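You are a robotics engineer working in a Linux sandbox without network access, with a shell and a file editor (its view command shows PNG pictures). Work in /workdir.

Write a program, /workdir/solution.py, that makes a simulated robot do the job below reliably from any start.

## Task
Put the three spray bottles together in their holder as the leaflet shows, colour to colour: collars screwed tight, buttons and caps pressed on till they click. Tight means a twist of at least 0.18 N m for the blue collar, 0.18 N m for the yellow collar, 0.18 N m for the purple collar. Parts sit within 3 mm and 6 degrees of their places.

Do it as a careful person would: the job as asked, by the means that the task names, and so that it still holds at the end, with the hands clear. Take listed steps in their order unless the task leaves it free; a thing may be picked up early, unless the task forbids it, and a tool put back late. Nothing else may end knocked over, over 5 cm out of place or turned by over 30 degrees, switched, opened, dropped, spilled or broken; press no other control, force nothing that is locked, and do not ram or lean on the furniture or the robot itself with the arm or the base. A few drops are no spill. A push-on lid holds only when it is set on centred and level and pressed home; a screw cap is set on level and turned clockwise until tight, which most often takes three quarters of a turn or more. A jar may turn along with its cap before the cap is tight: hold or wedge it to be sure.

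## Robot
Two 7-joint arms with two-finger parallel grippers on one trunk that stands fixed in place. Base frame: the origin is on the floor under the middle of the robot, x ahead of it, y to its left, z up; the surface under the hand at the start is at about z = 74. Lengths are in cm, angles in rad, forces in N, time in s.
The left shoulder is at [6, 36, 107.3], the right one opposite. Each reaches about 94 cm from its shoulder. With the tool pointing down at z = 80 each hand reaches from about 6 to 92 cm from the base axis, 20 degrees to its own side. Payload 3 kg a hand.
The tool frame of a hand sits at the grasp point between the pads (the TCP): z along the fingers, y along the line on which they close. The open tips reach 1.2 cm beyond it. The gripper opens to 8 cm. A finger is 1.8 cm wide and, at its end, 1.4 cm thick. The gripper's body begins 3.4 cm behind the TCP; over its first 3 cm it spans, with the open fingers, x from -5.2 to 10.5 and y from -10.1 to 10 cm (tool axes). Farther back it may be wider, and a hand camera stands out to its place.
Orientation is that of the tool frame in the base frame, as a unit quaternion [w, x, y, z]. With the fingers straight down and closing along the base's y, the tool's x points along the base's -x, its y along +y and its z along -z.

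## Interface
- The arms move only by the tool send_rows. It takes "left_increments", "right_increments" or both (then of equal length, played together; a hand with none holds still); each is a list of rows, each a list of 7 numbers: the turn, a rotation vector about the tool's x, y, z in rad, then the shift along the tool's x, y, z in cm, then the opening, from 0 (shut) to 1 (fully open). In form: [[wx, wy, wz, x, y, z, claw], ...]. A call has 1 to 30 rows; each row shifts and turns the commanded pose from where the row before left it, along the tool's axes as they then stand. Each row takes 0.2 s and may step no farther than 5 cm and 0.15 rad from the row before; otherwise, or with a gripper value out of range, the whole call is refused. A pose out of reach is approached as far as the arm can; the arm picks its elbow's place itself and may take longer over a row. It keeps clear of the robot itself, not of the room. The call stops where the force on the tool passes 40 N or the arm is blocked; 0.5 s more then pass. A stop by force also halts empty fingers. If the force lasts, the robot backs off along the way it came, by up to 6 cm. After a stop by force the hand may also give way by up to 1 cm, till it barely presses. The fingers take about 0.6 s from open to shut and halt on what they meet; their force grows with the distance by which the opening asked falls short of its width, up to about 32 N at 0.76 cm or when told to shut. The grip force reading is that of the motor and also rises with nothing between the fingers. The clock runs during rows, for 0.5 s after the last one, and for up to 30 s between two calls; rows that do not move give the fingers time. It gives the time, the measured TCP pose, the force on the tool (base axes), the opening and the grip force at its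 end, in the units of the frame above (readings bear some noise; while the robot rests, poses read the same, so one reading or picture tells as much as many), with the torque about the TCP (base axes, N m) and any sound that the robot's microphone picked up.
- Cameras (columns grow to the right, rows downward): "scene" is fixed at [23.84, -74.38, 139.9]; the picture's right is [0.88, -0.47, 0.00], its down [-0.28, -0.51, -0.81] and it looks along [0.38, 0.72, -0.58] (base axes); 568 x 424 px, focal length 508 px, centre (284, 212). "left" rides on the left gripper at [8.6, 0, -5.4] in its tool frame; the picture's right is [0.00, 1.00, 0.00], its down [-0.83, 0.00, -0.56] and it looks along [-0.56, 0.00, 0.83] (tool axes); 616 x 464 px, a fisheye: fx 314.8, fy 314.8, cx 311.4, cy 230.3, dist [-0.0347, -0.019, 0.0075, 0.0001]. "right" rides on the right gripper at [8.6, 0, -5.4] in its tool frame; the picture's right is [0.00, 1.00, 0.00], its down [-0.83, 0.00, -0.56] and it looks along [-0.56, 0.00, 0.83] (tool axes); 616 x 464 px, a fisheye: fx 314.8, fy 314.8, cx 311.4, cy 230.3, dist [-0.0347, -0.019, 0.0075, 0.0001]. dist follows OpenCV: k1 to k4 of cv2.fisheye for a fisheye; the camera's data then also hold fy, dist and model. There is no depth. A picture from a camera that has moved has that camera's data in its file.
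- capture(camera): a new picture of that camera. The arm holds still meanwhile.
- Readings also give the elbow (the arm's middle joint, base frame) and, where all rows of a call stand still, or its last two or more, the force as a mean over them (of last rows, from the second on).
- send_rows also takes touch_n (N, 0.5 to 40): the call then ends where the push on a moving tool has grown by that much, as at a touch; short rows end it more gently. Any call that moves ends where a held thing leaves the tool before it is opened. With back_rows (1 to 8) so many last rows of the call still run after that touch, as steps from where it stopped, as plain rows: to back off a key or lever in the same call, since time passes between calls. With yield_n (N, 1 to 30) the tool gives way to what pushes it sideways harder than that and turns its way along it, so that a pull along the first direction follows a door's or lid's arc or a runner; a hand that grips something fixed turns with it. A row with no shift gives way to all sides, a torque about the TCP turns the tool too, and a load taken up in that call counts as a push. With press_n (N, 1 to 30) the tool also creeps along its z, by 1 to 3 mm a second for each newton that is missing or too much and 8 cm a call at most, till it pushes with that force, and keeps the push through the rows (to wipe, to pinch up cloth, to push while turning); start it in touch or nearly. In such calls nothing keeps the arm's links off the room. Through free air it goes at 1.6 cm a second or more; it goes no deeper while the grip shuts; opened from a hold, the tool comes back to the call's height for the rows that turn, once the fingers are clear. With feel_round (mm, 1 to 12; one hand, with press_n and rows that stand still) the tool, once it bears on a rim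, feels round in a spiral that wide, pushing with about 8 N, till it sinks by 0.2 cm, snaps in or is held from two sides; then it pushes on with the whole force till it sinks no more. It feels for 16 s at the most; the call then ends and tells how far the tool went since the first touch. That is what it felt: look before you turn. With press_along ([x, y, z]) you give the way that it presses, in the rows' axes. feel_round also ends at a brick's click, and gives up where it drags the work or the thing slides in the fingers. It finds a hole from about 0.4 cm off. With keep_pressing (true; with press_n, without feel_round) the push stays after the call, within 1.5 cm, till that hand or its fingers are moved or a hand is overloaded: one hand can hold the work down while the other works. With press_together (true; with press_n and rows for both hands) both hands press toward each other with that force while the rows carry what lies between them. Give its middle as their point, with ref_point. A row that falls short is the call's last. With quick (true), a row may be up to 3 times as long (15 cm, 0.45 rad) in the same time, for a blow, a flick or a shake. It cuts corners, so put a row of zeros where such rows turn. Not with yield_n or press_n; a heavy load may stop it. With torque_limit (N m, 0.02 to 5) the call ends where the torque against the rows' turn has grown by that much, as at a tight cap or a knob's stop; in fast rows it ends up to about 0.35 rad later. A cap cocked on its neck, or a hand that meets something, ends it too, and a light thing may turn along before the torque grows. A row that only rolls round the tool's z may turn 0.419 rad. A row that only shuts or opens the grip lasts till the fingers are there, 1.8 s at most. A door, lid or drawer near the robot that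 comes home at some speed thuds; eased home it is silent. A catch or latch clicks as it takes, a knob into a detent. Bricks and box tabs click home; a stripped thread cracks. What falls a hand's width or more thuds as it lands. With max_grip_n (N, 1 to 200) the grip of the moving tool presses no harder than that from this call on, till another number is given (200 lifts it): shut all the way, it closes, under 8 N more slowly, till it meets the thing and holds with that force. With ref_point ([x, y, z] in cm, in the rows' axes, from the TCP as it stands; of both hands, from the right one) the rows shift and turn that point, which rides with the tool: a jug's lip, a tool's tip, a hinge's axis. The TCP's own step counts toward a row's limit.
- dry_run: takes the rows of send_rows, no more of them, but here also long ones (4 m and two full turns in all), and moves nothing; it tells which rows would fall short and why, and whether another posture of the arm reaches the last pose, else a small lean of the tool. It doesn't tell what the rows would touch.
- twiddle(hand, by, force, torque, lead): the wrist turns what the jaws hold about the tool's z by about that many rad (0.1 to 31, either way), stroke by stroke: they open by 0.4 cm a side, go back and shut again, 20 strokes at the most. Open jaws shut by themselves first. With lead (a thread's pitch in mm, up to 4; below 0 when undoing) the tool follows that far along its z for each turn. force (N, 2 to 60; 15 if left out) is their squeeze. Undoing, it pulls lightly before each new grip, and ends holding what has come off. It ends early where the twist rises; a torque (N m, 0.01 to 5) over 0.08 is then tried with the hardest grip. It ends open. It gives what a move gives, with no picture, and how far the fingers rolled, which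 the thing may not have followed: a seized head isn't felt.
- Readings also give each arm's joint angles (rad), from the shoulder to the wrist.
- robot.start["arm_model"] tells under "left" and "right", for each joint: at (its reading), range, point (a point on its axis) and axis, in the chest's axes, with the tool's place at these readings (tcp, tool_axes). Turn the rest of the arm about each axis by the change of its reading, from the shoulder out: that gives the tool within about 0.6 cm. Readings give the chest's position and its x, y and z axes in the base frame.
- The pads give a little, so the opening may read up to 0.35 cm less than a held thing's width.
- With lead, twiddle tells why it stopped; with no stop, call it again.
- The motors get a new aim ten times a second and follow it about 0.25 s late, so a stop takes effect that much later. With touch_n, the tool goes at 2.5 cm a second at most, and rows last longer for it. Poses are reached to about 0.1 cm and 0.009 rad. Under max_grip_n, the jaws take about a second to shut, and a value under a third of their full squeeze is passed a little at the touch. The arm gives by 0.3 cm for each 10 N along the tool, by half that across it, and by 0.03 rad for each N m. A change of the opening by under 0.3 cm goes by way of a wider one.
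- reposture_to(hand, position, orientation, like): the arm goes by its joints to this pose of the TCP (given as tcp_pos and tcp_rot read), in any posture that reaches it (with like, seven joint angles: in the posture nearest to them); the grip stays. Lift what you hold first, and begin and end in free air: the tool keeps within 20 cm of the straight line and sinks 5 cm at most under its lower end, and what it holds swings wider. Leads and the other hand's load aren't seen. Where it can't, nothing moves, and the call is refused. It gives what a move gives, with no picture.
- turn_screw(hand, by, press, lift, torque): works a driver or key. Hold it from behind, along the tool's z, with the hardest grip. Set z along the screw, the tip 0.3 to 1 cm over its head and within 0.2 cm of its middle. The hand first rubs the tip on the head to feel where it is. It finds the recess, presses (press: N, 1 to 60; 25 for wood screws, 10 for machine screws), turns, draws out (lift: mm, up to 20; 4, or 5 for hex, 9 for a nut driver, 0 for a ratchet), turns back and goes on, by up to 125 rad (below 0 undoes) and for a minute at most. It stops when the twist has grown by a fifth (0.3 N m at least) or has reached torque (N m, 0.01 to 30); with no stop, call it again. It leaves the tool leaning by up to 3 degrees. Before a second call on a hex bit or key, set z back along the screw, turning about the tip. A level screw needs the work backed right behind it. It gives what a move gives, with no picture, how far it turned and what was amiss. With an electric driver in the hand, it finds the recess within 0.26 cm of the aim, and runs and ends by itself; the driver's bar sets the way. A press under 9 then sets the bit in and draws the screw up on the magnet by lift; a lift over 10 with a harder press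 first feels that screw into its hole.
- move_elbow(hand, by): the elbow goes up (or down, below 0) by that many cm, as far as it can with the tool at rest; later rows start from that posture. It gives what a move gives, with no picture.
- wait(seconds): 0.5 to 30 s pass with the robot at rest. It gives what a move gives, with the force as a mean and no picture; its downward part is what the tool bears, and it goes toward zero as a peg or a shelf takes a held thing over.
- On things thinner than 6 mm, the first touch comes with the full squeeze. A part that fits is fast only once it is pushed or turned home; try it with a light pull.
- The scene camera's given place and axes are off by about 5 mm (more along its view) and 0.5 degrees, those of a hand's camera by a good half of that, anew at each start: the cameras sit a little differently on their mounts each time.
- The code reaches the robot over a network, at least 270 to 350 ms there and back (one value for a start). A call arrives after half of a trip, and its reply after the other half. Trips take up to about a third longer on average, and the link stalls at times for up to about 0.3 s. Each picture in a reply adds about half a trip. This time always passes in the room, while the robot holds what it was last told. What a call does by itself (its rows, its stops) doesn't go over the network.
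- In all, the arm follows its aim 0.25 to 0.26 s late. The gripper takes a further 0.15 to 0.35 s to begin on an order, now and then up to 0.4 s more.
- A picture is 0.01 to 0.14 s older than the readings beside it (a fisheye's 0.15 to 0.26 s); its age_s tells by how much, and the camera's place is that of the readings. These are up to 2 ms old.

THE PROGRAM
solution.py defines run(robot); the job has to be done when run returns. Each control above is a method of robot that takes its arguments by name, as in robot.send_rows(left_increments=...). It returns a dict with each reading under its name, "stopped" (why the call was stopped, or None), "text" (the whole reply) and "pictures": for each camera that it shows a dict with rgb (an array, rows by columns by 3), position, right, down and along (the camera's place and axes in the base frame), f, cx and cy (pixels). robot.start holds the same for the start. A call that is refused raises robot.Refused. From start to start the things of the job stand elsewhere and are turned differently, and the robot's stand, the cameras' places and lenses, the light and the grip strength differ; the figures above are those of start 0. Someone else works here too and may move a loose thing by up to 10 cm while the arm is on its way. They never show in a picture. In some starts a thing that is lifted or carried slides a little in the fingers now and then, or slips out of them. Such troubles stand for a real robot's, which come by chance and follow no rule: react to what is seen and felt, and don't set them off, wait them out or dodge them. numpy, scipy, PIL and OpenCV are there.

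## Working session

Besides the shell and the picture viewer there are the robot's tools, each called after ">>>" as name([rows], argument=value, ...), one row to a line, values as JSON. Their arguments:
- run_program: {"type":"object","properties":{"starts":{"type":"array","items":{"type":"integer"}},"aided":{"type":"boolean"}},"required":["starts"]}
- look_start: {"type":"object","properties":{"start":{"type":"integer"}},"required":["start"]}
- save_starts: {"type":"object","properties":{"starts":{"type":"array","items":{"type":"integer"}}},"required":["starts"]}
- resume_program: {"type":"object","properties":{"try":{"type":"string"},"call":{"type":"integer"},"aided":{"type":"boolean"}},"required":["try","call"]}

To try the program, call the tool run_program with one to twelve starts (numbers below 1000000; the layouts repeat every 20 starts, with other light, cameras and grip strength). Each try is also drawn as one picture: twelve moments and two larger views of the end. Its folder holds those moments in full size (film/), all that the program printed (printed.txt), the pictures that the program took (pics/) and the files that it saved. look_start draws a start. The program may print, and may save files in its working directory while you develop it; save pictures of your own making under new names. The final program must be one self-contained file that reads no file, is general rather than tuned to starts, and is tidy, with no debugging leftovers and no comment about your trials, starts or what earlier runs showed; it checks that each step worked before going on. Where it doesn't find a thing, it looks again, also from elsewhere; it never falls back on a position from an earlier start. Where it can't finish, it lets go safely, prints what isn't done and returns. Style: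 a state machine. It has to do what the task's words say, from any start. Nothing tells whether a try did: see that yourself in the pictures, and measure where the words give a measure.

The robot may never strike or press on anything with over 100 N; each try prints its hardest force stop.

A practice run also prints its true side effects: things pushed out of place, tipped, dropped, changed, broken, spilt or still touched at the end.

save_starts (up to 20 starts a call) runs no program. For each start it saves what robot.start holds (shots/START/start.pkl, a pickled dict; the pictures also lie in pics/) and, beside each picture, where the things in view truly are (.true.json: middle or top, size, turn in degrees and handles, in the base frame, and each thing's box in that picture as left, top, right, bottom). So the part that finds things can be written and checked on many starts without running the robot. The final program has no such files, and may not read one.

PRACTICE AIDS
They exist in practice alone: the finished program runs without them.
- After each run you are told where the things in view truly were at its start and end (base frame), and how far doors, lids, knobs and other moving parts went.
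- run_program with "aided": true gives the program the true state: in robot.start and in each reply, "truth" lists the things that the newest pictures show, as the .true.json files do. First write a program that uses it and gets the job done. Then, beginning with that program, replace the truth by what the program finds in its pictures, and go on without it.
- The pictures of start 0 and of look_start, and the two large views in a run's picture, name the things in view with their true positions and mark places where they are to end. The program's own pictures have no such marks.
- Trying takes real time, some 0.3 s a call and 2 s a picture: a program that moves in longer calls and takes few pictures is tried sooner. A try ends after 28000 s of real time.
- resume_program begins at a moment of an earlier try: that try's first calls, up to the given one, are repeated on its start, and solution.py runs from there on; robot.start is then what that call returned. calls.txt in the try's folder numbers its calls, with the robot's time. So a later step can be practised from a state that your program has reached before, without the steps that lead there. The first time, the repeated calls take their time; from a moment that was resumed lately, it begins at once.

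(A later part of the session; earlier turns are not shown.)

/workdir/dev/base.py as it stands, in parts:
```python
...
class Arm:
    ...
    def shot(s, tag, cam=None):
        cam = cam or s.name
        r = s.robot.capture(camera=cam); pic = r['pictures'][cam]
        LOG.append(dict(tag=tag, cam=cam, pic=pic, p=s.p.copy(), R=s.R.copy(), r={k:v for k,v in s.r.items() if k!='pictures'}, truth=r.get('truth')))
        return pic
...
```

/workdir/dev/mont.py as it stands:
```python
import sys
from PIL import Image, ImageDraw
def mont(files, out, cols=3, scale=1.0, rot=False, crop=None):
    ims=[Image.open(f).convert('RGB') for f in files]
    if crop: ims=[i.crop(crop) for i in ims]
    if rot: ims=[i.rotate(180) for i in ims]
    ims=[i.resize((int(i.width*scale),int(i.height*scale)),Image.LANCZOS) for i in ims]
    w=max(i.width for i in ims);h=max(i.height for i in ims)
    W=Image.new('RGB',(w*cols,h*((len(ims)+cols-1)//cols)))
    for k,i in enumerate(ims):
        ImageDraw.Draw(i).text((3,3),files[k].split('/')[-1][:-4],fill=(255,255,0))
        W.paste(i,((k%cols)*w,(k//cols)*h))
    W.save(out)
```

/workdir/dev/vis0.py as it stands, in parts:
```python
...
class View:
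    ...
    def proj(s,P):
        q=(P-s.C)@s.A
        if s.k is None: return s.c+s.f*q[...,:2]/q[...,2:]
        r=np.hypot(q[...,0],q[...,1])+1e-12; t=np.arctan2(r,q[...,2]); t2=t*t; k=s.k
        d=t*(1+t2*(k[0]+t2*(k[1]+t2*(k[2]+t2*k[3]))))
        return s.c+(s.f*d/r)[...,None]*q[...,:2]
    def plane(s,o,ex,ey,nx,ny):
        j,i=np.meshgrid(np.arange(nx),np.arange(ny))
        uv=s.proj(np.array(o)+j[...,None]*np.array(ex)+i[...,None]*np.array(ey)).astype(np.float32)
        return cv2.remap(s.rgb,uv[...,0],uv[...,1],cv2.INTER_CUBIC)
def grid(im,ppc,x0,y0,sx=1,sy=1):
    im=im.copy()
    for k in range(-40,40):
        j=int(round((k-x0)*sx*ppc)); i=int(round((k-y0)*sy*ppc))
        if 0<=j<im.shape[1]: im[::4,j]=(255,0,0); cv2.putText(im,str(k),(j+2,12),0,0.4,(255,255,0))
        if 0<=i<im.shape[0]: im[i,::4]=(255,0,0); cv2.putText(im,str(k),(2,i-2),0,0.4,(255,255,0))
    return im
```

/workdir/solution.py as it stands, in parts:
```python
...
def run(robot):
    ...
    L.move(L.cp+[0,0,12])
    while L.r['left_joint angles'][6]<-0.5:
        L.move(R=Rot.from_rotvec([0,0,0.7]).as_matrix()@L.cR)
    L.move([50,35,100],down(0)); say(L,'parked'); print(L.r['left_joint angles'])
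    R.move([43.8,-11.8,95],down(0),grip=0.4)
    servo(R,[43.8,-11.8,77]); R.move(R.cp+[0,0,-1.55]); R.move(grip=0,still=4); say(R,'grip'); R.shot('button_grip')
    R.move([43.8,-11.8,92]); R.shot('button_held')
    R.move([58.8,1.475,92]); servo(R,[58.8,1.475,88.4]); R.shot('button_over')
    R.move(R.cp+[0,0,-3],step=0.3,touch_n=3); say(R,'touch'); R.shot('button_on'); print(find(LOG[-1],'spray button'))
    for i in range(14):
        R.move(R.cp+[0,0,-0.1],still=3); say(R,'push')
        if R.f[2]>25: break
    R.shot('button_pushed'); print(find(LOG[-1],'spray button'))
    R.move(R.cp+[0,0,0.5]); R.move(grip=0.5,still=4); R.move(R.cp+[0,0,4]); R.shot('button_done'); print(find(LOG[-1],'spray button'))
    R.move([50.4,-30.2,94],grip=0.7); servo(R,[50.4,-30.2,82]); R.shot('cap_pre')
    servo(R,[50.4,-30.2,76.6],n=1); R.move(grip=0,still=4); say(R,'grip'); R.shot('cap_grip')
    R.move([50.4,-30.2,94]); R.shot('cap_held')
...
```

```bash
cd /workdir; cut -c1-190 runs/006_start0/printed.txt | head -28; python3 -c "
import sys,glob; sys.path.insert(0,'dev')
from mont import mont
from PIL import Image
f=sorted(glob.glob('runs/006_start0/pics/*.png'))[-15:]
mont(f[:-2],'/tmp/a.png',rot=True,cols=7,scale=1.0,crop=(178,150,438,430))
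mont(f[-2:],'/tmp/b.png',rot=True,cols=2,scale=1.45)
a=Image.open('/tmp/a.png');b=Image.open('/tmp/b.png');W=Image.new('RGB',(a.width,a.height+b.height));W.paste(a,(0,0));W.paste(b,(0,a.height));W.save('/tmp/a.png')
"
```

```text
start t=182.9 p=[58.79  1.43 85.29] dp=[0. 0. 0.] dR=[0. 0. 0.] f=[ 0.7 -0.7 -0.5] m=[-0.02  0.01  0.  ] w=5.08 g=0.1 stop=None ['taken']
[0.241, 0.583, 0.363, 1.88, -0.312, 0.754, -0.902]
parked t=189.2 p=[49.77 34.91 99.78] dp=[-0.23 -0.09 -0.22] dR=[0.    0.    0.006] f=[ 0.5 -0.6 -0.6] m=[ 0.01 -0.02  0.01] w=5.08 g=0.0 stop=None []
[-0.042, -0.229, 0.066, 2.529, 0.021, 0.841, 0.014]
   servo [-0.01  0.01 -0.04] [0.    0.004 0.   ]
grip t=199.2 p=[ 43.91 -11.86  75.32] dp=[ 0.13  0.02 -0.02] dR=[0.    0.004 0.   ] f=[0.2 0.1 0.1] m=[ 0.01 -0.01 -0.02] w=1.4 g=32.2 stop=None []
   servo [ 0.03  -0.065 -0.09 ] [0.    0.002 0.   ]
touch t=210.2 p=[58.7   1.46 87.86] dp=[0. 0. 0.] dR=[0. 0. 0.] f=[0.2 0.3 1. ] m=[-0.01  0.03 -0.02] w=1.4 g=31.9 stop=stopped in row 4 (right hand): the force on the tool changed by as muc
[([64.0, -32.3, 74.7], 20.0, 0, [74.0, 75.5]), ([63.1, -27.4, 74.7], -64.0, 0, [74.0, 75.5]), ([58.6, 1.5, 87.3], 168.0, 0, [86.6, 88.1])]
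push t=212.3 p=[58.69  1.45 87.85] dp=[-0.01 -0.01  0.09] dR=[0. 0. 0.] f=[0.2 0.2 2.1] m=[ 0.02 -0.01  0.02] w=1.4 g=32.2 stop=None []
push t=213.9 p=[58.66  1.41 87.86] dp=[-0.04 -0.05  0.2 ] dR=[0. 0. 0.] f=[-0.6  1.   4.6] m=[0.   0.04 0.01] w=1.4 g=32.2 stop=None []
push t=215.6 p=[58.7   1.43 87.83] dp=[ 0.   -0.03  0.27] dR=[ 0.    -0.002  0.   ] f=[-0.6 -0.4  6.2] m=[ 0.   -0.02  0.01] w=1.4 g=31.5 stop=None []
push t=217.2 p=[58.63  1.36 87.49] dp=[-0.07 -0.1   0.03] dR=[0. 0. 0.] f=[1.2 0.6 0.6] m=[0.01 0.   0.03] w=1.4 g=32.2 stop=None []
push t=218.9 p=[58.73  1.32 87.39] dp=[ 0.03 -0.14  0.03] dR=[0.    0.002 0.   ] f=[-0.1  0.   0.1] m=[0. 0. 0.] w=1.4 g=32.3 stop=None []
push t=220.5 p=[58.65  1.39 87.3 ] dp=[-0.05 -0.07  0.04] dR=[0.    0.002 0.   ] f=[ 0.  -0.5  0.6] m=[ 0.    0.01 -0.02] w=1.4 g=31.8 stop=None []
push t=222.2 p=[58.67  1.41 87.22] dp=[-0.03 -0.05  0.06] dR=[0. 0. 0.] f=[-0.1 -0.5  2.3] m=[-0.01  0.01 -0.02] w=1.4 g=32.1 stop=None []
push t=223.8 p=[58.7   1.4  87.13] dp=[ 0.   -0.06  0.07] dR=[0. 0. 0.] f=[0.4 0.2 2.9] m=[-0.01 -0.06 -0.02] w=1.4 g=31.7 stop=None ['heard: snap']
push t=225.5 p=[58.75  1.41 87.12] dp=[ 0.05 -0.05  0.16] dR=[ 0.    -0.002  0.   ] f=[ 0.  -0.6  4.7] m=[-0.02 -0.05 -0.02] w=1.4 g=32.0 stop=None []
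push t=227.1 p=[58.8   1.42 87.1 ] dp=[ 0.1  -0.04  0.24] dR=[ 0.    -0.002  0.   ] f=[0.9 0.1 5.8] m=[ 0.04  0.05 -0.05] w=1.4 g=32.4 stop=None []
push t=228.8 p=[58.78  1.39 87.1 ] dp=[ 0.08 -0.07  0.34] dR=[ 0.002 -0.002 -0.   ] f=[0.4 0.9 7.9] m=[ 0.01 -0.01 -0.02] w=1.4 g=32.6 stop=None []
push t=230.4 p=[58.76  1.4  87.1 ] dp=[ 0.06 -0.06  0.44] dR=[ 0.002 -0.004 -0.   ] f=[1.  0.7 8.4] m=[ 0.04 -0.03 -0.01] w=1.4 g=31.9 stop=None []
push t=232.1 p=[58.76  1.4  87.1 ] dp=[ 0.06 -0.06  0.54] dR=[ 0.002 -0.004 -0.   ] f=[ 1.7 -1.1  9.8] m=[-0.02  0.   -0.01] w=1.4 g=31.8 stop=None []
push t=233.7 p=[58.81  1.46 87.09] dp=[0.11 0.   0.63] dR=[ 0.002 -0.004 -0.   ] f=[-0.2 -0.7 14.1] m=[-0.06  0.04 -0.01] w=1.4 g=32.4 stop=None []
[([64.0, -32.3, 74.7], 20.0, 0, [74.0, 75.5]), ([63.1, -27.4, 74.7], -64.0, 0, [74.0, 75.5]), ([58.7, 1.5, 86.6], 168.0, 0, [85.8, 87.3])]
[([64.0, -32.3, 74.7], 20.0, 0, [74.0, 75.5]), ([63.1, -27.4, 74.7], -64.0, 0, [74.0, 75.5]), ([58.7, 1.4, 86.6], 168.0, 0, [85.8, 87.3])]
   servo [-0.08  0.04 -0.01] [0. 0. 0.]
   servo [-0.08  0.05 -0.08] [0. 0. 0.]
grip t=253.5 p=[ 50.33 -30.16  76.53] dp=[ 0.08 -0.04 -0.05] dR=[0. 0. 0.] f=[-0.2 -0.8  0.9] m=[0.   0.02 0.  ] w=3.03 g=31.8 stop=None []
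```

View /tmp/a.png

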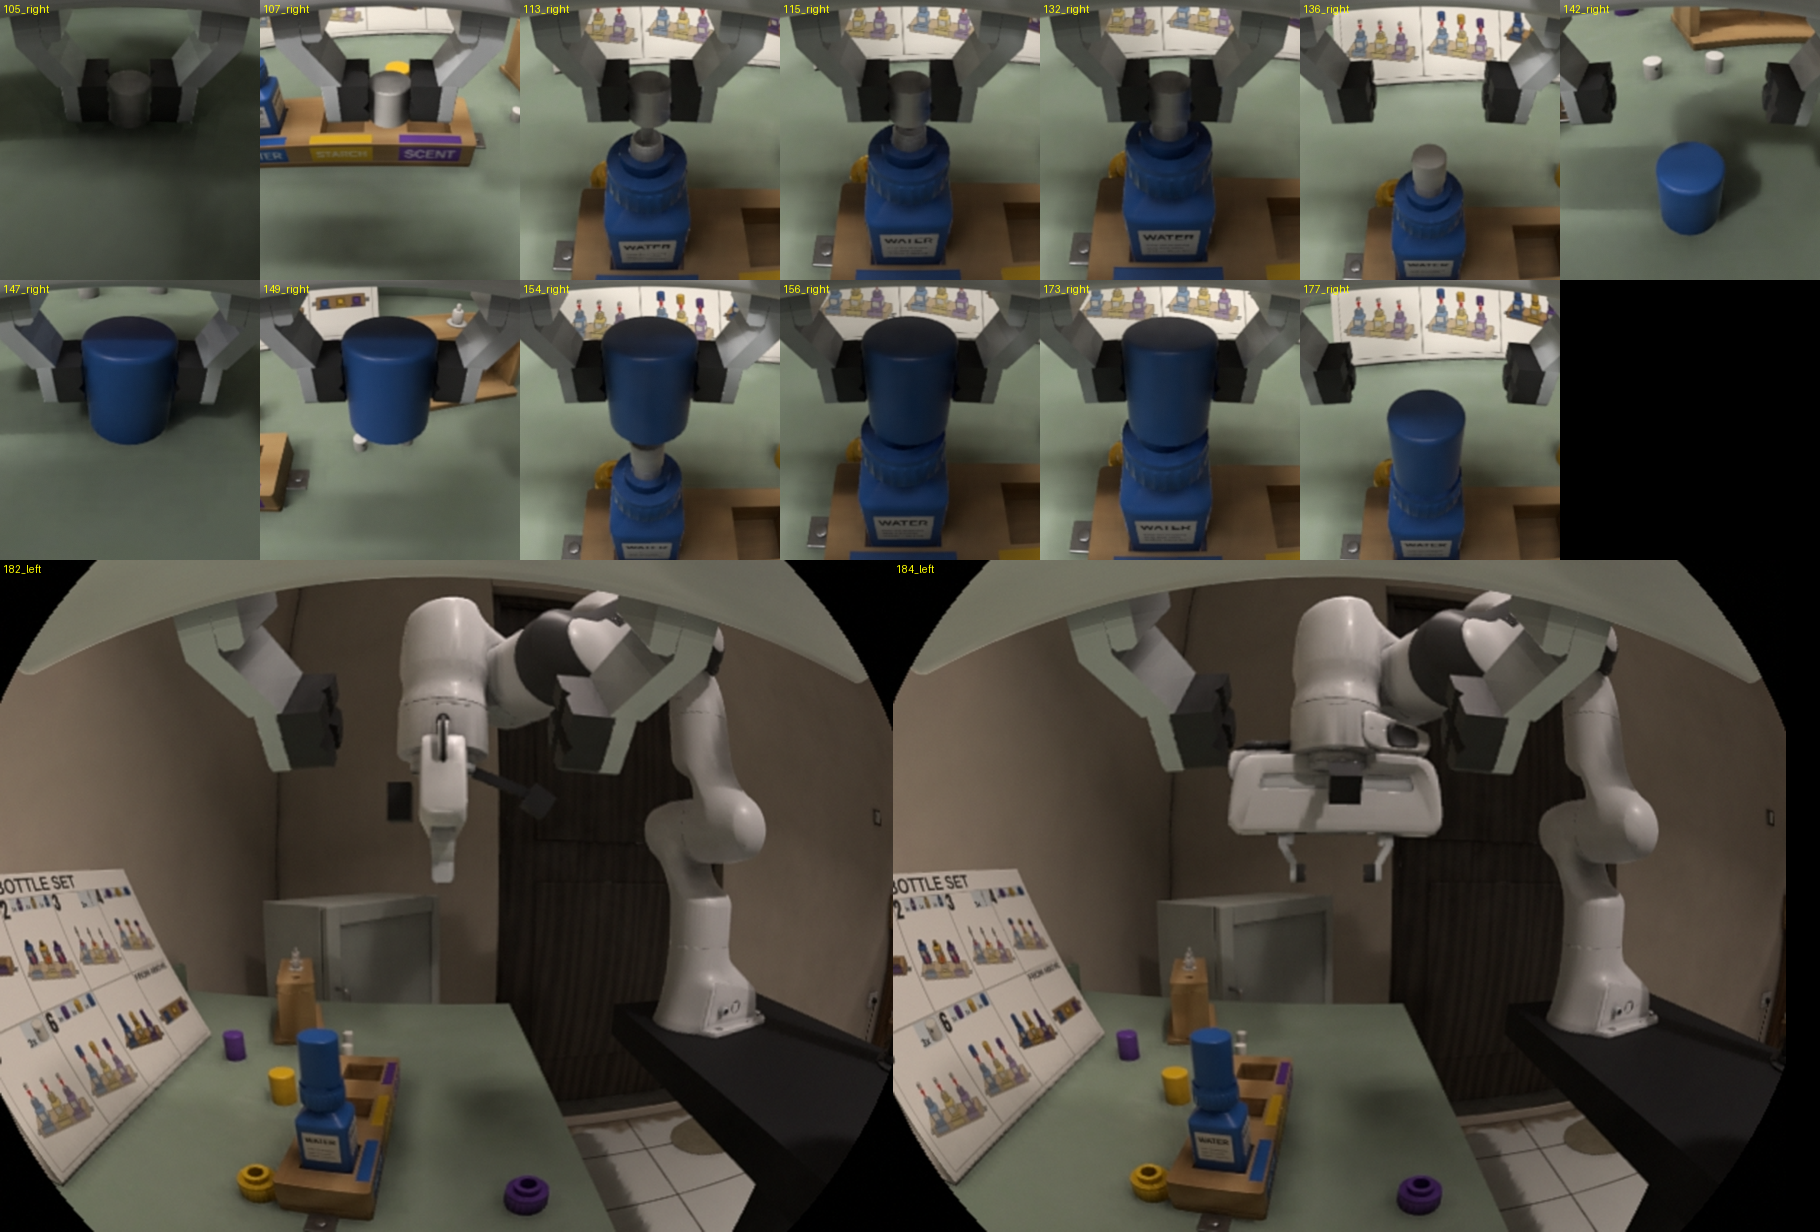

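```bash
cd /workdir && cat > /tmp/t.py <<'EOF'
import sys; sys.path.insert(0,'dev')
from vis0 import *
import json
from PIL import Image
im=np.full((900,1800,3),30,np.uint8)
def pl(c,col,k=0,s=3):
    cv2.circle(im,(int(450+c[0]*260),int(400-c[1]*200)),s,col,-1)
    cv2.circle(im,(int(1350+c[0]*1200),int(500-c[1]*1200)),s,col,-1) if abs(c[0])<0.37 else 0
for s in range(20):
    S=pickle.load(open(f'shots/{s}/start.pkl','rb'))
    for h in ('left','right'):
        v=View(S['pictures'][h]); L=np.log(cv2.GaussianBlur(v.rgb.astype(np.float32),(0,0),0.8)+4); ch=np.dstack([L[...,0]-L[...,1],L[...,2]-L[...,1]])
        X,Y=np.meshgrid(np.arange(35,70,1.),np.arange(-35,35,1.)); uv=v.proj(np.c_[X.ravel(),Y.ravel(),X.ravel()*0+74]).astype(int)
        ok=(uv[:,0]>40)&(uv[:,0]<576)&(uv[:,1]>5)&(uv[:,1]<290); c=ch[uv[ok,1],uv[ok,0]]; t=np.median(c[c[:,0]<0.05],0)
        if s%3==0: print(s,h,t,np.median(v.rgb[uv[ok,1],uv[ok,0]],0))
        for cc in c[::25]: pl(cc-t,(0,160,0) ,s=1)
        for th in json.load(open(f'shots/{s}/pics/000_{h}.true.json'))['things']:
            n=th['name']; p=np.array(th['centre'])
            if n=='spray button': p[2]=75.4
            if n=='spray pump': p[2]=84.5
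            if 'bottle' in n: p[2]=81
            if n=='pump stand': p[2]=83.7; a=np.radians(th['yaw']); p[:2]+=2.75*np.array([np.cos(a),np.sin(a)])
            u=v.proj(p).round().astype(int)
            if not(10<u[0]<606 and 5<u[1]<300): continue
            col={'blue':(60,120,255),'yell':(255,220,0),'purp':(200,60,255),'spra':(255,255,255),'pump':(200,110,40)}[n[:4]]
            if n=='spray leaflet': col=(255,120,120)
            if n=='spray pump': col=(120,220,220)
            pl(ch[u[1],u[0]]-t,col)
for k in np.arange(-2,2.1,0.5):
    cv2.putText(im,f'{k}',(int(450+k*260),890),0,0.4,(255,255,255)); cv2.putText(im,f'{k}',(2,int(400-k*200)),0,0.4,(255,255,255))
for k in np.arange(-.3,.31,0.1):
    cv2.putText(im,f'{k:.1f}',(int(1350+k*1200),890),0,0.4,(255,255,255)); cv2.putText(im,f'{k:.1f}',(920,int(500-k*1200)),0,0.4,(255,255,255))
Image.fromarray(im).resize((1350,675)).save('/tmp/a.png')
EOF
python3 /tmp/t.py
```

```text
0 left [-0.025 -0.172] [102.  98.  79.]
0 right [-0.068 -0.139] [114. 118. 101.]
3 left [-0.011 -0.191] [126. 120.  96.]
3 right [ 0.023 -0.247] [107.  97.  70.]
6 left [-0.067 -0.209] [111. 112.  89.]
6 right [-0.1   -0.185] [82. 88. 71.]
9 left [ 0.045 -0.227] [137. 122.  98.]
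9 right [-0.052 -0.17 ] [88. 86. 70.]
12 left [-0.087 -0.196] [100. 107.  86.]
12 right [-0.13  -0.183] [107. 117.  95.]
15 left [-0.076 -0.166] [124. 126. 106.]
15 right [-0.093 -0.151] [120. 129. 110.]
18 left [-0.055 -0.18 ] [127.  130.  108.5]
18 right [-0.045 -0.2  ] [114. 105.  79.]
```

View /tmp/a.png

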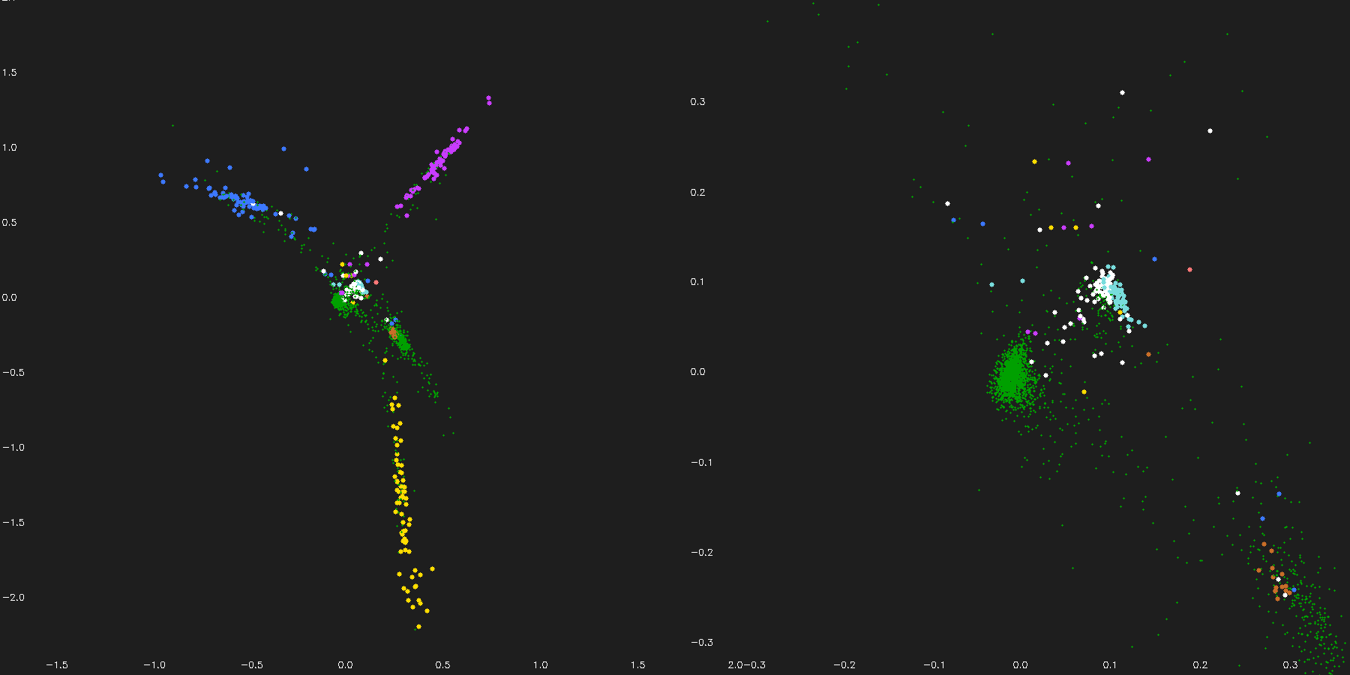

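```bash
cd /workdir && cat > dev/base2.py <<'EOF'
import math, pickle, json
import numpy as np, cv2
from scipy.spatial.transform import Rotation as Rot
np.set_printoptions(precision=3, suppress=True, linewidth=200)
def quat_R(q):
    return Rot.from_quat([q[1], q[2], q[3], q[0]]).as_matrix()
R_DOWN = np.diag([-1.0, 1.0, -1.0])
def down(yaw=0.0, pitch=0.0):
    return Rot.from_euler('z', yaw).as_matrix() @ R_DOWN @ Rot.from_euler('y', pitch).as_matrix()
LOG=[]
def savelog():
    pickle.dump(LOG,open('log.pkl','wb'))
class Arm:
    def __init__(s, robot, name):
        s.robot, s.name = robot, name; s.side=1 if name=='left' else -1
        s.take(robot.start); s.grip = min(1.0,s.w/8)
    def take(s, r):
        s.r = r
        s.p = np.array(r[s.name+'_tcp_pos'], float); s.R = quat_R(r[s.name+'_tcp_rot'])
        s.f = np.array(r[s.name+'_force']); s.m = np.array(r[s.name+'_moment']); s.w = r[s.name+'_grip_width']; s.q=np.array(r[s.name+'_joint angles'])
        az=math.atan2(s.p[1]-36*s.side,s.p[0]-6); g=az+s.side*s.q[6]
        y=math.atan2(-s.R[0,1],s.R[1,1]); s.yaw=g+(y-g+np.pi)%(2*np.pi)-np.pi; s.pitch=math.atan2(s.R[2,0],-s.R[2,2])
    def rows(s, rows, **kw):
        r = s.robot.send_rows(**{s.name+'_increments': [[float(v) for v in r] for r in rows]}, **kw)
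        s.take(r); return r
    def plan(s,p,yaw,pitch,step):
        p = s.p if p is None else np.array(p, float); yaw=s.yaw if yaw is None else yaw; pitch=s.pitch if pitch is None else pitch
        n = max(1, int(math.ceil(max(np.linalg.norm(p-s.p)/step, math.hypot(yaw-s.yaw,pitch-s.pitch)/0.13))))
        rows=[];Rc=s.R
        for i in range(1,n+1):
            Rn=down(s.yaw+(yaw-s.yaw)*i/n,s.pitch+(pitch-s.pitch)*i/n)
            rows.append(list(Rot.from_matrix(Rc.T@Rn).as_rotvec())+list(Rc.T@(p-s.p)/n)+[s.grip]); Rc=Rn
        return rows
    def move(s, p=None, yaw=None, pitch=None, grip=None, step=4.0, still=0, **kw):
        if grip is not None: s.grip = grip
        rows=s.plan(p,yaw,pitch,step)+[[0]*6+[s.grip]]*still
        for i in range(0, len(rows), 30):
            r = s.rows(rows[i:i+30], **kw)
            if r['stopped']: break
        return r
    def shift(s,d,n=1,still=0,**kw):
        return s.rows([[0,0,0]+list(s.R.T@np.array(d)/n)+[s.grip]]*n+[[0]*6+[s.grip]]*still,**kw)
    def shot(s, tag, cam=None):
        cam = cam or s.name
        r = s.robot.capture(camera=cam); pic = r['pictures'][cam]
        LOG.append(dict(tag=tag, cam=cam, pic=pic, p=s.p.copy(), R=s.R.copy(), r={k:v for k,v in s.r.items() if k!='pictures'}, truth=r.get('truth')))
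        return pic
def extra(A):
    return [l[:160] for l in A.r['text'].split('\n') if not l.startswith(('time_s','left_','right_','chest','left joints','right joints'))]
def say(A,tag):
    print(tag,f"t={A.r['time_s']} p={A.p} y={A.yaw:.3f} pt={A.pitch:.3f} f={A.f} m={A.m} w={A.w}",extra(A))
def find(r,name):
    return [(t['centre'],t['yaw'],t['tilt'],t['foot_top_z']) for t in r['truth'] if t['name']==name]
EOF
cat dev/base2.py > solution.py; cat >> solution.py <<'EOF'
def run(robot):
    R = Arm(robot,'right'); L = Arm(robot,'left')
    L.move([42,48,105],0,0); say(L,'park'); print(L.q)
    R.move([50,-30,96],0,0)
    for name,d,n,kw in (('tiny',0.02,1,{}),('0.5x1',0.5,1,{}),('0.5x5',0.5,5,{}),('1x1 touch',1,1,dict(touch_n=5)),('1x4 touch',1,4,dict(touch_n=5)),('4x1',4,1,{}),('4x10',4,10,{})):
        E=[];t0=R.r['time_s']
        for i in range(10):
            p0=R.p; dd=np.array([0,0,d*(-1)**(i+1)]); R.shift(dd,n,**kw); E.append(R.p-p0-dd)
        print(name,np.sqrt((np.array(E)**2).mean(0)),(R.r['time_s']-t0)/10)
    E=[]
    for i in range(5):
        p0=R.p; R.shift([0,0,0],3,press_n=5); E.append(R.p-p0); R.move([50,-30,96],0,0)
    print('press',np.array(E))
    for i in range(8):
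        R.shift(np.array([50,-30,96])-R.p); print('servo',R.p-[50,-30,96])
    for xy in ((25,-52.6),(29.7,-39.4),(27.6,-25.4)):
        for yaw in (0,1.57,-1.2,2.6):
            R.move([40,xy[1],95],yaw,0)
            R.move([xy[0],xy[1],92],yaw,0); print(xy,yaw,R.p,R.q,R.r['right_elbow'],round(R.pitch,3),round(R.yaw,2),extra(R))
            R.move([xy[0],xy[1],82],yaw,0); print('      ',R.p,R.q,R.r['right_elbow'],extra(R))
            R.move([xy[0],xy[1],92],yaw,0)
    R.move([50,-30,100],0,0); print(R.q)
EOF
```

```text
(no output)
```

>>> run_program(starts=[8], aided=true)

```text
start 8: the program ran to its end; ended at 247 s after 139 calls; force stops 0; side effects: none; picture: runs/007_start8/film.png
truly, at the start (base frame, cm): blue bottle middle [59.3, -8.1, 78.6], turned 99.0 degrees; spray pump middle [52.5, -24.4, 80.9], turned -112.0 degrees; yellow bottle middle [60.0, 5.2, 78.6], turned 129.0 degrees; spray pump middle [50.4, -29.5, 80.9], turned -112.0 degrees; purple bottle middle [47.8, 25.9, 78.6], turned 10.0 degrees; spray pump middle [48.4, -34.7, 80.9], turned -112.0 degrees; blue collar middle [37.1, -4.6, 75.1], turned -63.0 degrees; spray button middle [37.4, -30.3, 74.7], turned -37.0 degrees; blue cap middle [39.2, -38.1, 75.8], turned -23.0 degrees; yellow collar middle [29.2, -5.1, 75.1], turned -166.0 degrees; spray button middle [57.9, -14.9, 74.7], turned -24.0 degrees; yellow cap middle [29.7, -39.4, 75.8], turned 123.0 degrees; purple collar middle [33.3, 5.2, 75.1], turned -110.0 degrees; spray button middle [38.5, -21.2, 74.7], turned -163.0 degrees; purple cap middle [38.9, -13.3, 75.8], turned -101.0 degrees; spray leaflet middle [81.2, -5.0, 87.3], turned -92.0 degrees
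truly, at the end (base frame, cm): blue bottle middle [59.3, -8.1, 78.6], turned 99.0 degrees; spray pump middle [52.5, -24.4, 80.9], turned -112.0 degrees; yellow bottle middle [60.0, 5.2, 78.6], turned 129.0 degrees; spray pump middle [50.4, -29.5, 80.9], turned -112.0 degrees; purple bottle middle [47.8, 25.9, 78.6], turned 10.0 degrees; spray pump middle [48.4, -34.7, 80.9], turned -112.0 degrees; blue collar middle [37.1, -4.6, 75.1], turned -63.0 degrees; spray button middle [37.4, -30.3, 74.7], turned -37.0 degrees; blue cap middle [39.2, -38.1, 75.8], turned -23.0 degrees; yellow collar middle [29.2, -5.1, 75.1], turned -166.0 degrees; spray button middle [57.9, -14.9, 74.7], turned -24.0 degrees; yellow cap middle [29.7, -39.4, 75.8], turned 123.0 degrees; purple collar middle [33.3, 5.2, 75.1], turned -110.0 degrees; spray button middle [38.5, -21.2, 74.7], turned -163.0 degrees; purple cap middle [38.9, -13.3, 75.8], turned -101.0 degrees; pump stand middle [50.4, -29.5, 78.8], turned -112.0 degrees
shoulder); short by 1.1 cm and 0.0 rad)']
       [ 30.8  -39.3   91.79] [-1.121 -1.723  1.356  3.035  1.37   1.744 -3.613] [-0.38, -4.0, 104.33] ['right hand out of reach, approached as far as the arm can: row 1 (row 1: joint 2, 4, 7 at its end (1 is at the shoulder); short by 2.9 cm and 0.0 rad)']
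(27.6, -25.4) 0 [ 28.63 -25.47  92.29] [-0.555 -1.723  1.332  3.033  1.347  1.745 -0.456] [-16.69, -12.46, 104.04] 0.0 0.01 ['right hand out of reach, approached as far as the arm can: row 4 (row 4: joint 2, 4 at its end (1 is at the shoulder); short by 1.2 cm and 0.0 rad)']
       [ 28.76 -25.38  91.79] [-0.557 -1.714  1.354  3.032  1.368  1.737 -0.454] [-16.48, -12.49, 104.79] ['right hand out of reach, approached as far as the arm can: row 1 (row 1: joint 2, 4 at its end (1 is at the shoulder); short by 3.0 cm and 0.0 rad)']
(27.6, -25.4) 1.57 [ 28.7  -25.33  92.11] [-0.555 -1.721  1.34   3.033  1.36   1.745 -2.012] [-16.5, -12.38, 104.55] -0.003 1.56 ['right hand out of reach, approached as far as the arm can: row 4 (row 4: joint 2, 4 at its end (1 is at the shoulder); short by 1.1 cm and 0.0 rad)']
       [ 28.75 -25.28  91.6 ] [-0.553 -1.724  1.365  3.035  1.384  1.747 -2.011] [-16.46, -12.54, 104.07] ['right hand out of reach, approached as far as the arm can: row 1 (row 1: joint 2, 4 at its end (1 is at the shoulder); short by 2.9 cm and 0.0 rad)']
(27.6, -25.4) -1.2 [ 28.69 -25.5   92.35] [-0.564 -1.723  1.328  3.032  1.347  1.749  0.742] [-16.19, -12.57, 104.48] 0.003 -1.2 ['right hand out of reach, approached as far as the arm can: row 4 (row 4: joint 2, 4 at its end (1 is at the shoulder); short by 1.1 cm and 0.0 rad)']
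       [ 28.71 -25.46  91.78] [-0.56  -1.719  1.354  3.033  1.37   1.745  0.745] [-16.34, -12.29, 104.2] ['right hand out of reach, approached as far as the arm can: row 1 (row 1: joint 2, 4 at its end (1 is at the shoulder); short by 3.0 cm and 0.0 rad)']
(27.6, -25.4) 2.6 [ 28.61 -25.27  92.16] [-0.545 -1.724  1.34   3.035  1.354  1.744 -3.033] [-16.95, -12.65, 104.18] 0.005 2.59 ['right hand out of reach, approached as far as the arm can: row 4 (row 4: joint 2, 4 at its end (1 is at the shoulder); short by 1.1 cm and 0.0 rad)']
       [ 28.64 -25.18  91.6 ] [-0.539 -1.716  1.363  3.037  1.377  1.733 -3.028] [-16.95, -13.06, 104.33] ['right hand out of reach, approached as far as the arm can: row 1 (row 1: joint 2, 4 at its end (1 is at the shoulder); short by 2.9 cm and 0.0 rad)']
[-1.445 -1.412  1.269  2.388  1.236  1.655 -0.735]
```

```bash
cd /workdir; cut -c1-200 runs/007_start8/printed.txt | head -34
```

```text
park t=3.1 p=[ 42.04  47.96 105.02] y=-0.002 pt=-0.002 f=[ 0.5 -0.9 -0.9] m=[ 0.02  0.01 -0.01] w=8.01 []
[-0.031 -0.515 -0.278  2.621 -0.155  1.023 -0.195]
tiny [0.028 0.035 0.026] 1.0
0.5x1 [0.023 0.015 0.058] 0.9900000000000002
0.5x5 [0.035 0.027 0.036] 1.8
1x1 touch [0.03  0.01  0.059] 1.2
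1x4 touch [0.029 0.032 0.028] 1.5899999999999999
4x1 [0.043 0.058 0.049] 1.0
4x10 [0.064 0.034 0.064] 2.8
press [[ 0.01  0.01 -0.59]
 [ 0.01  0.01 -0.68]
 [ 0.03 -0.01 -0.54]
 [-0.07  0.04 -0.59]
 [ 0.03  0.01 -0.63]]
servo [ 0.03 -0.02 -0.01]
servo [-0.07  0.03  0.04]
servo [0.03 0.01 0.01]
servo [0.03 0.02 0.02]
servo [ 0.02 -0.1   0.02]
servo [-0.01  0.08 -0.05]
servo [-0.05 -0.04 -0.04]
servo [ 0.05 -0.05  0.05]
(25, -52.6) 0 [ 25.07 -52.45  91.89] [-1.695 -1.682  1.344  3.035  1.356  1.703 -1.592] [17.83, -5.65, 105.75] 0.0 0.0 []
       [ 25.14 -52.64  90.71] [-1.707 -1.723  1.408  3.035  1.426  1.74  -1.6  ] [18.07, -5.82, 103.67] ['right hand out of reach, approached as far as the arm can: row 1 (row 1: joint 2, 4 at its end
(25, -52.6) 1.57 [ 25.01 -52.85  91.91] [-1.695 -1.583  1.314  3.032  1.319  1.611 -3.157] [17.77, -5.54, 109.04] -0.0 1.57 []
       [ 25.21 -52.82  89.79] [-1.714 -1.723  1.454  3.032  1.468  1.737 -3.171] [18.66, -5.99, 103.52] ['right hand out of reach, approached as far as the arm can: row 1 (row 1: joint 2, 4 at its end
(25, -52.6) -1.2 [ 25.01 -52.72  92.14] [-1.672 -1.531  1.285  3.035  1.285  1.559 -0.374] [17.0, -5.35, 110.92] -0.002 -1.2 []
       [ 25.11 -52.71  89.88] [-1.707 -1.724  1.452  3.033  1.461  1.738 -0.405] [18.6, -6.28, 103.46] ['right hand out of reach, approached as far as the arm can: row 1 (row 1: joint 2, 4 at its end 
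(25, -52.6) 2.6 [ 26.76 -52.5   92.28] [ 0.14  -1.079 -1.094  3.032 -1.044  1.129 -2.564] [-18.82, -47.26, 125.84] -0.001 2.59 ["right hand out of reach, approached as far as the arm can: row 4 (row 4
       [ 26.75 -52.55  92.3 ] [ 0.14  -1.077 -1.093  3.032 -1.042  1.131 -2.566] [-18.82, -47.26, 125.84] ["right hand out of reach, approached as far as the arm can: row 1 (row 1: the arm would meet 
(29.7, -39.4) 0 [ 30.82 -39.38  92.23] [-1.134 -1.717  1.333  3.033  1.354  1.745 -1.028] [-0.22, -3.99, 105.07] -0.004 0.0 ['right hand out of reach, approached as far as the arm can: row 3 (row 3: j
       [ 30.9  -39.41  91.67] [-1.133 -1.723  1.36   3.035  1.381  1.747 -1.028] [0.13, -3.89, 104.17] ['right hand out of reach, approached as far as the arm can: row 1 (row 1: joint 2, 4 at its end 
(29.7, -39.4) 1.57 [ 30.73 -39.45  92.26] [-1.134 -1.716  1.33   3.032  1.346  1.745 -2.597] [-0.28, -4.12, 104.84] -0.001 1.57 ['right hand out of reach, approached as far as the arm can: row 3 (row 
       [ 30.74 -39.44  91.76] [-1.134 -1.723  1.354  3.033  1.37   1.752 -2.599] [-0.14, -4.06, 103.96] ['right hand out of reach, approached as far as the arm can: row 1 (row 1: joint 2, 4 at its end
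```

```bash
cd /workdir && cat > /tmp/t.py <<'EOF'
import sys; sys.path.insert(0,'dev')
from vis0 import *
import json
from PIL import Image
L=pickle.load(open('runs/003_start0/log.pkl','rb'))
corr=np.array([0.089,0.126,-0.875,-0.002,0.003,0])
W=Image.new('RGB',(1800,1250))
v=View(L[25]['pic'],corr); a=np.radians(-72.6); e=np.array([np.cos(a),np.sin(a),0]); n=np.array([-e[1],e[0],0]); c=np.array([73.57,-38.08,83.7])
W.paste(Image.fromarray(grid(v.plane(c-10*e+5*n,e/40,-n/40,800,400),40,-10,-5)),(0,0))
# fingers: plane x=0.9 in tool frame
l=L[19]; v=View(l['pic'],corr); R=l['R']
W.paste(Image.fromarray(grid(np.clip(v.plane(l['p']+R@[1.0,-11,-5],R@[0,1/45,0],R@[0,0,1/45],990,330)*1.8,0,255).astype(np.uint8),45,-11,-5)),(810,0))
L6=pickle.load(open('runs/006_start0/log.pkl','rb'))
lc=np.array([0.06,0.009,0.3,0.004,0.002,-0.006])
l=L6[-2]; v=View(l['pic'],lc); p,R=l['other']
W.paste(Image.fromarray(grid(v.plane(p+R@[-10,0,-30],R@[1/22,0,0],R@[0,0,1/22],22*24,22*33),22,-10,-30)),(0,420))
l=L6[-1]; v=View(l['pic'],lc); p,R=l['other']
W.paste(Image.fromarray(grid(v.plane(p+R@[0,-13,-30],R@[0,1/22,0],R@[0,0,1/22],22*26,22*33),22,-13,-30)),(540,420))
S=pickle.load(open('shots/8/start.pkl','rb')); v=View(S['pictures']['scene']); im=cv2.resize(v.rgb,None,fx=1.2,fy=1.2)
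Q=Rot.from_euler('z',-2,degrees=True).as_matrix()
P=np.array([[-9.65,-21,0],[-9.65,21,0],[3.75,21,26.5],[3.75,-21,26.5]])@Q.T+[81.2,-5,74]
cv2.polylines(im,[(v.proj(P)*1.2).astype(np.int32)],True,(255,0,0)); W.paste(Image.fromarray(im).crop((0,0,680,250)),(1120,420))
S=pickle.load(open('shots/1/start.pkl','rb')); v=View(S['pictures']['scene']); im=cv2.resize(v.rgb,None,fx=1.2,fy=1.2)
Q=Rot.from_euler('z',4,degrees=True).as_matrix()
P=np.array([[-9.65,-21,0],[-9.65,21,0],[3.75,21,26.5],[3.75,-21,26.5]])@Q.T+[73.4,-10.6,74]
cv2.polylines(im,[(v.proj(P)*1.2).astype(np.int32)],True,(255,0,0)); W.paste(Image.fromarray(im),(1120,700))
W.save('/tmp/a.png')
EOF
python3 /tmp/t.py
```

```text
(no output)
```

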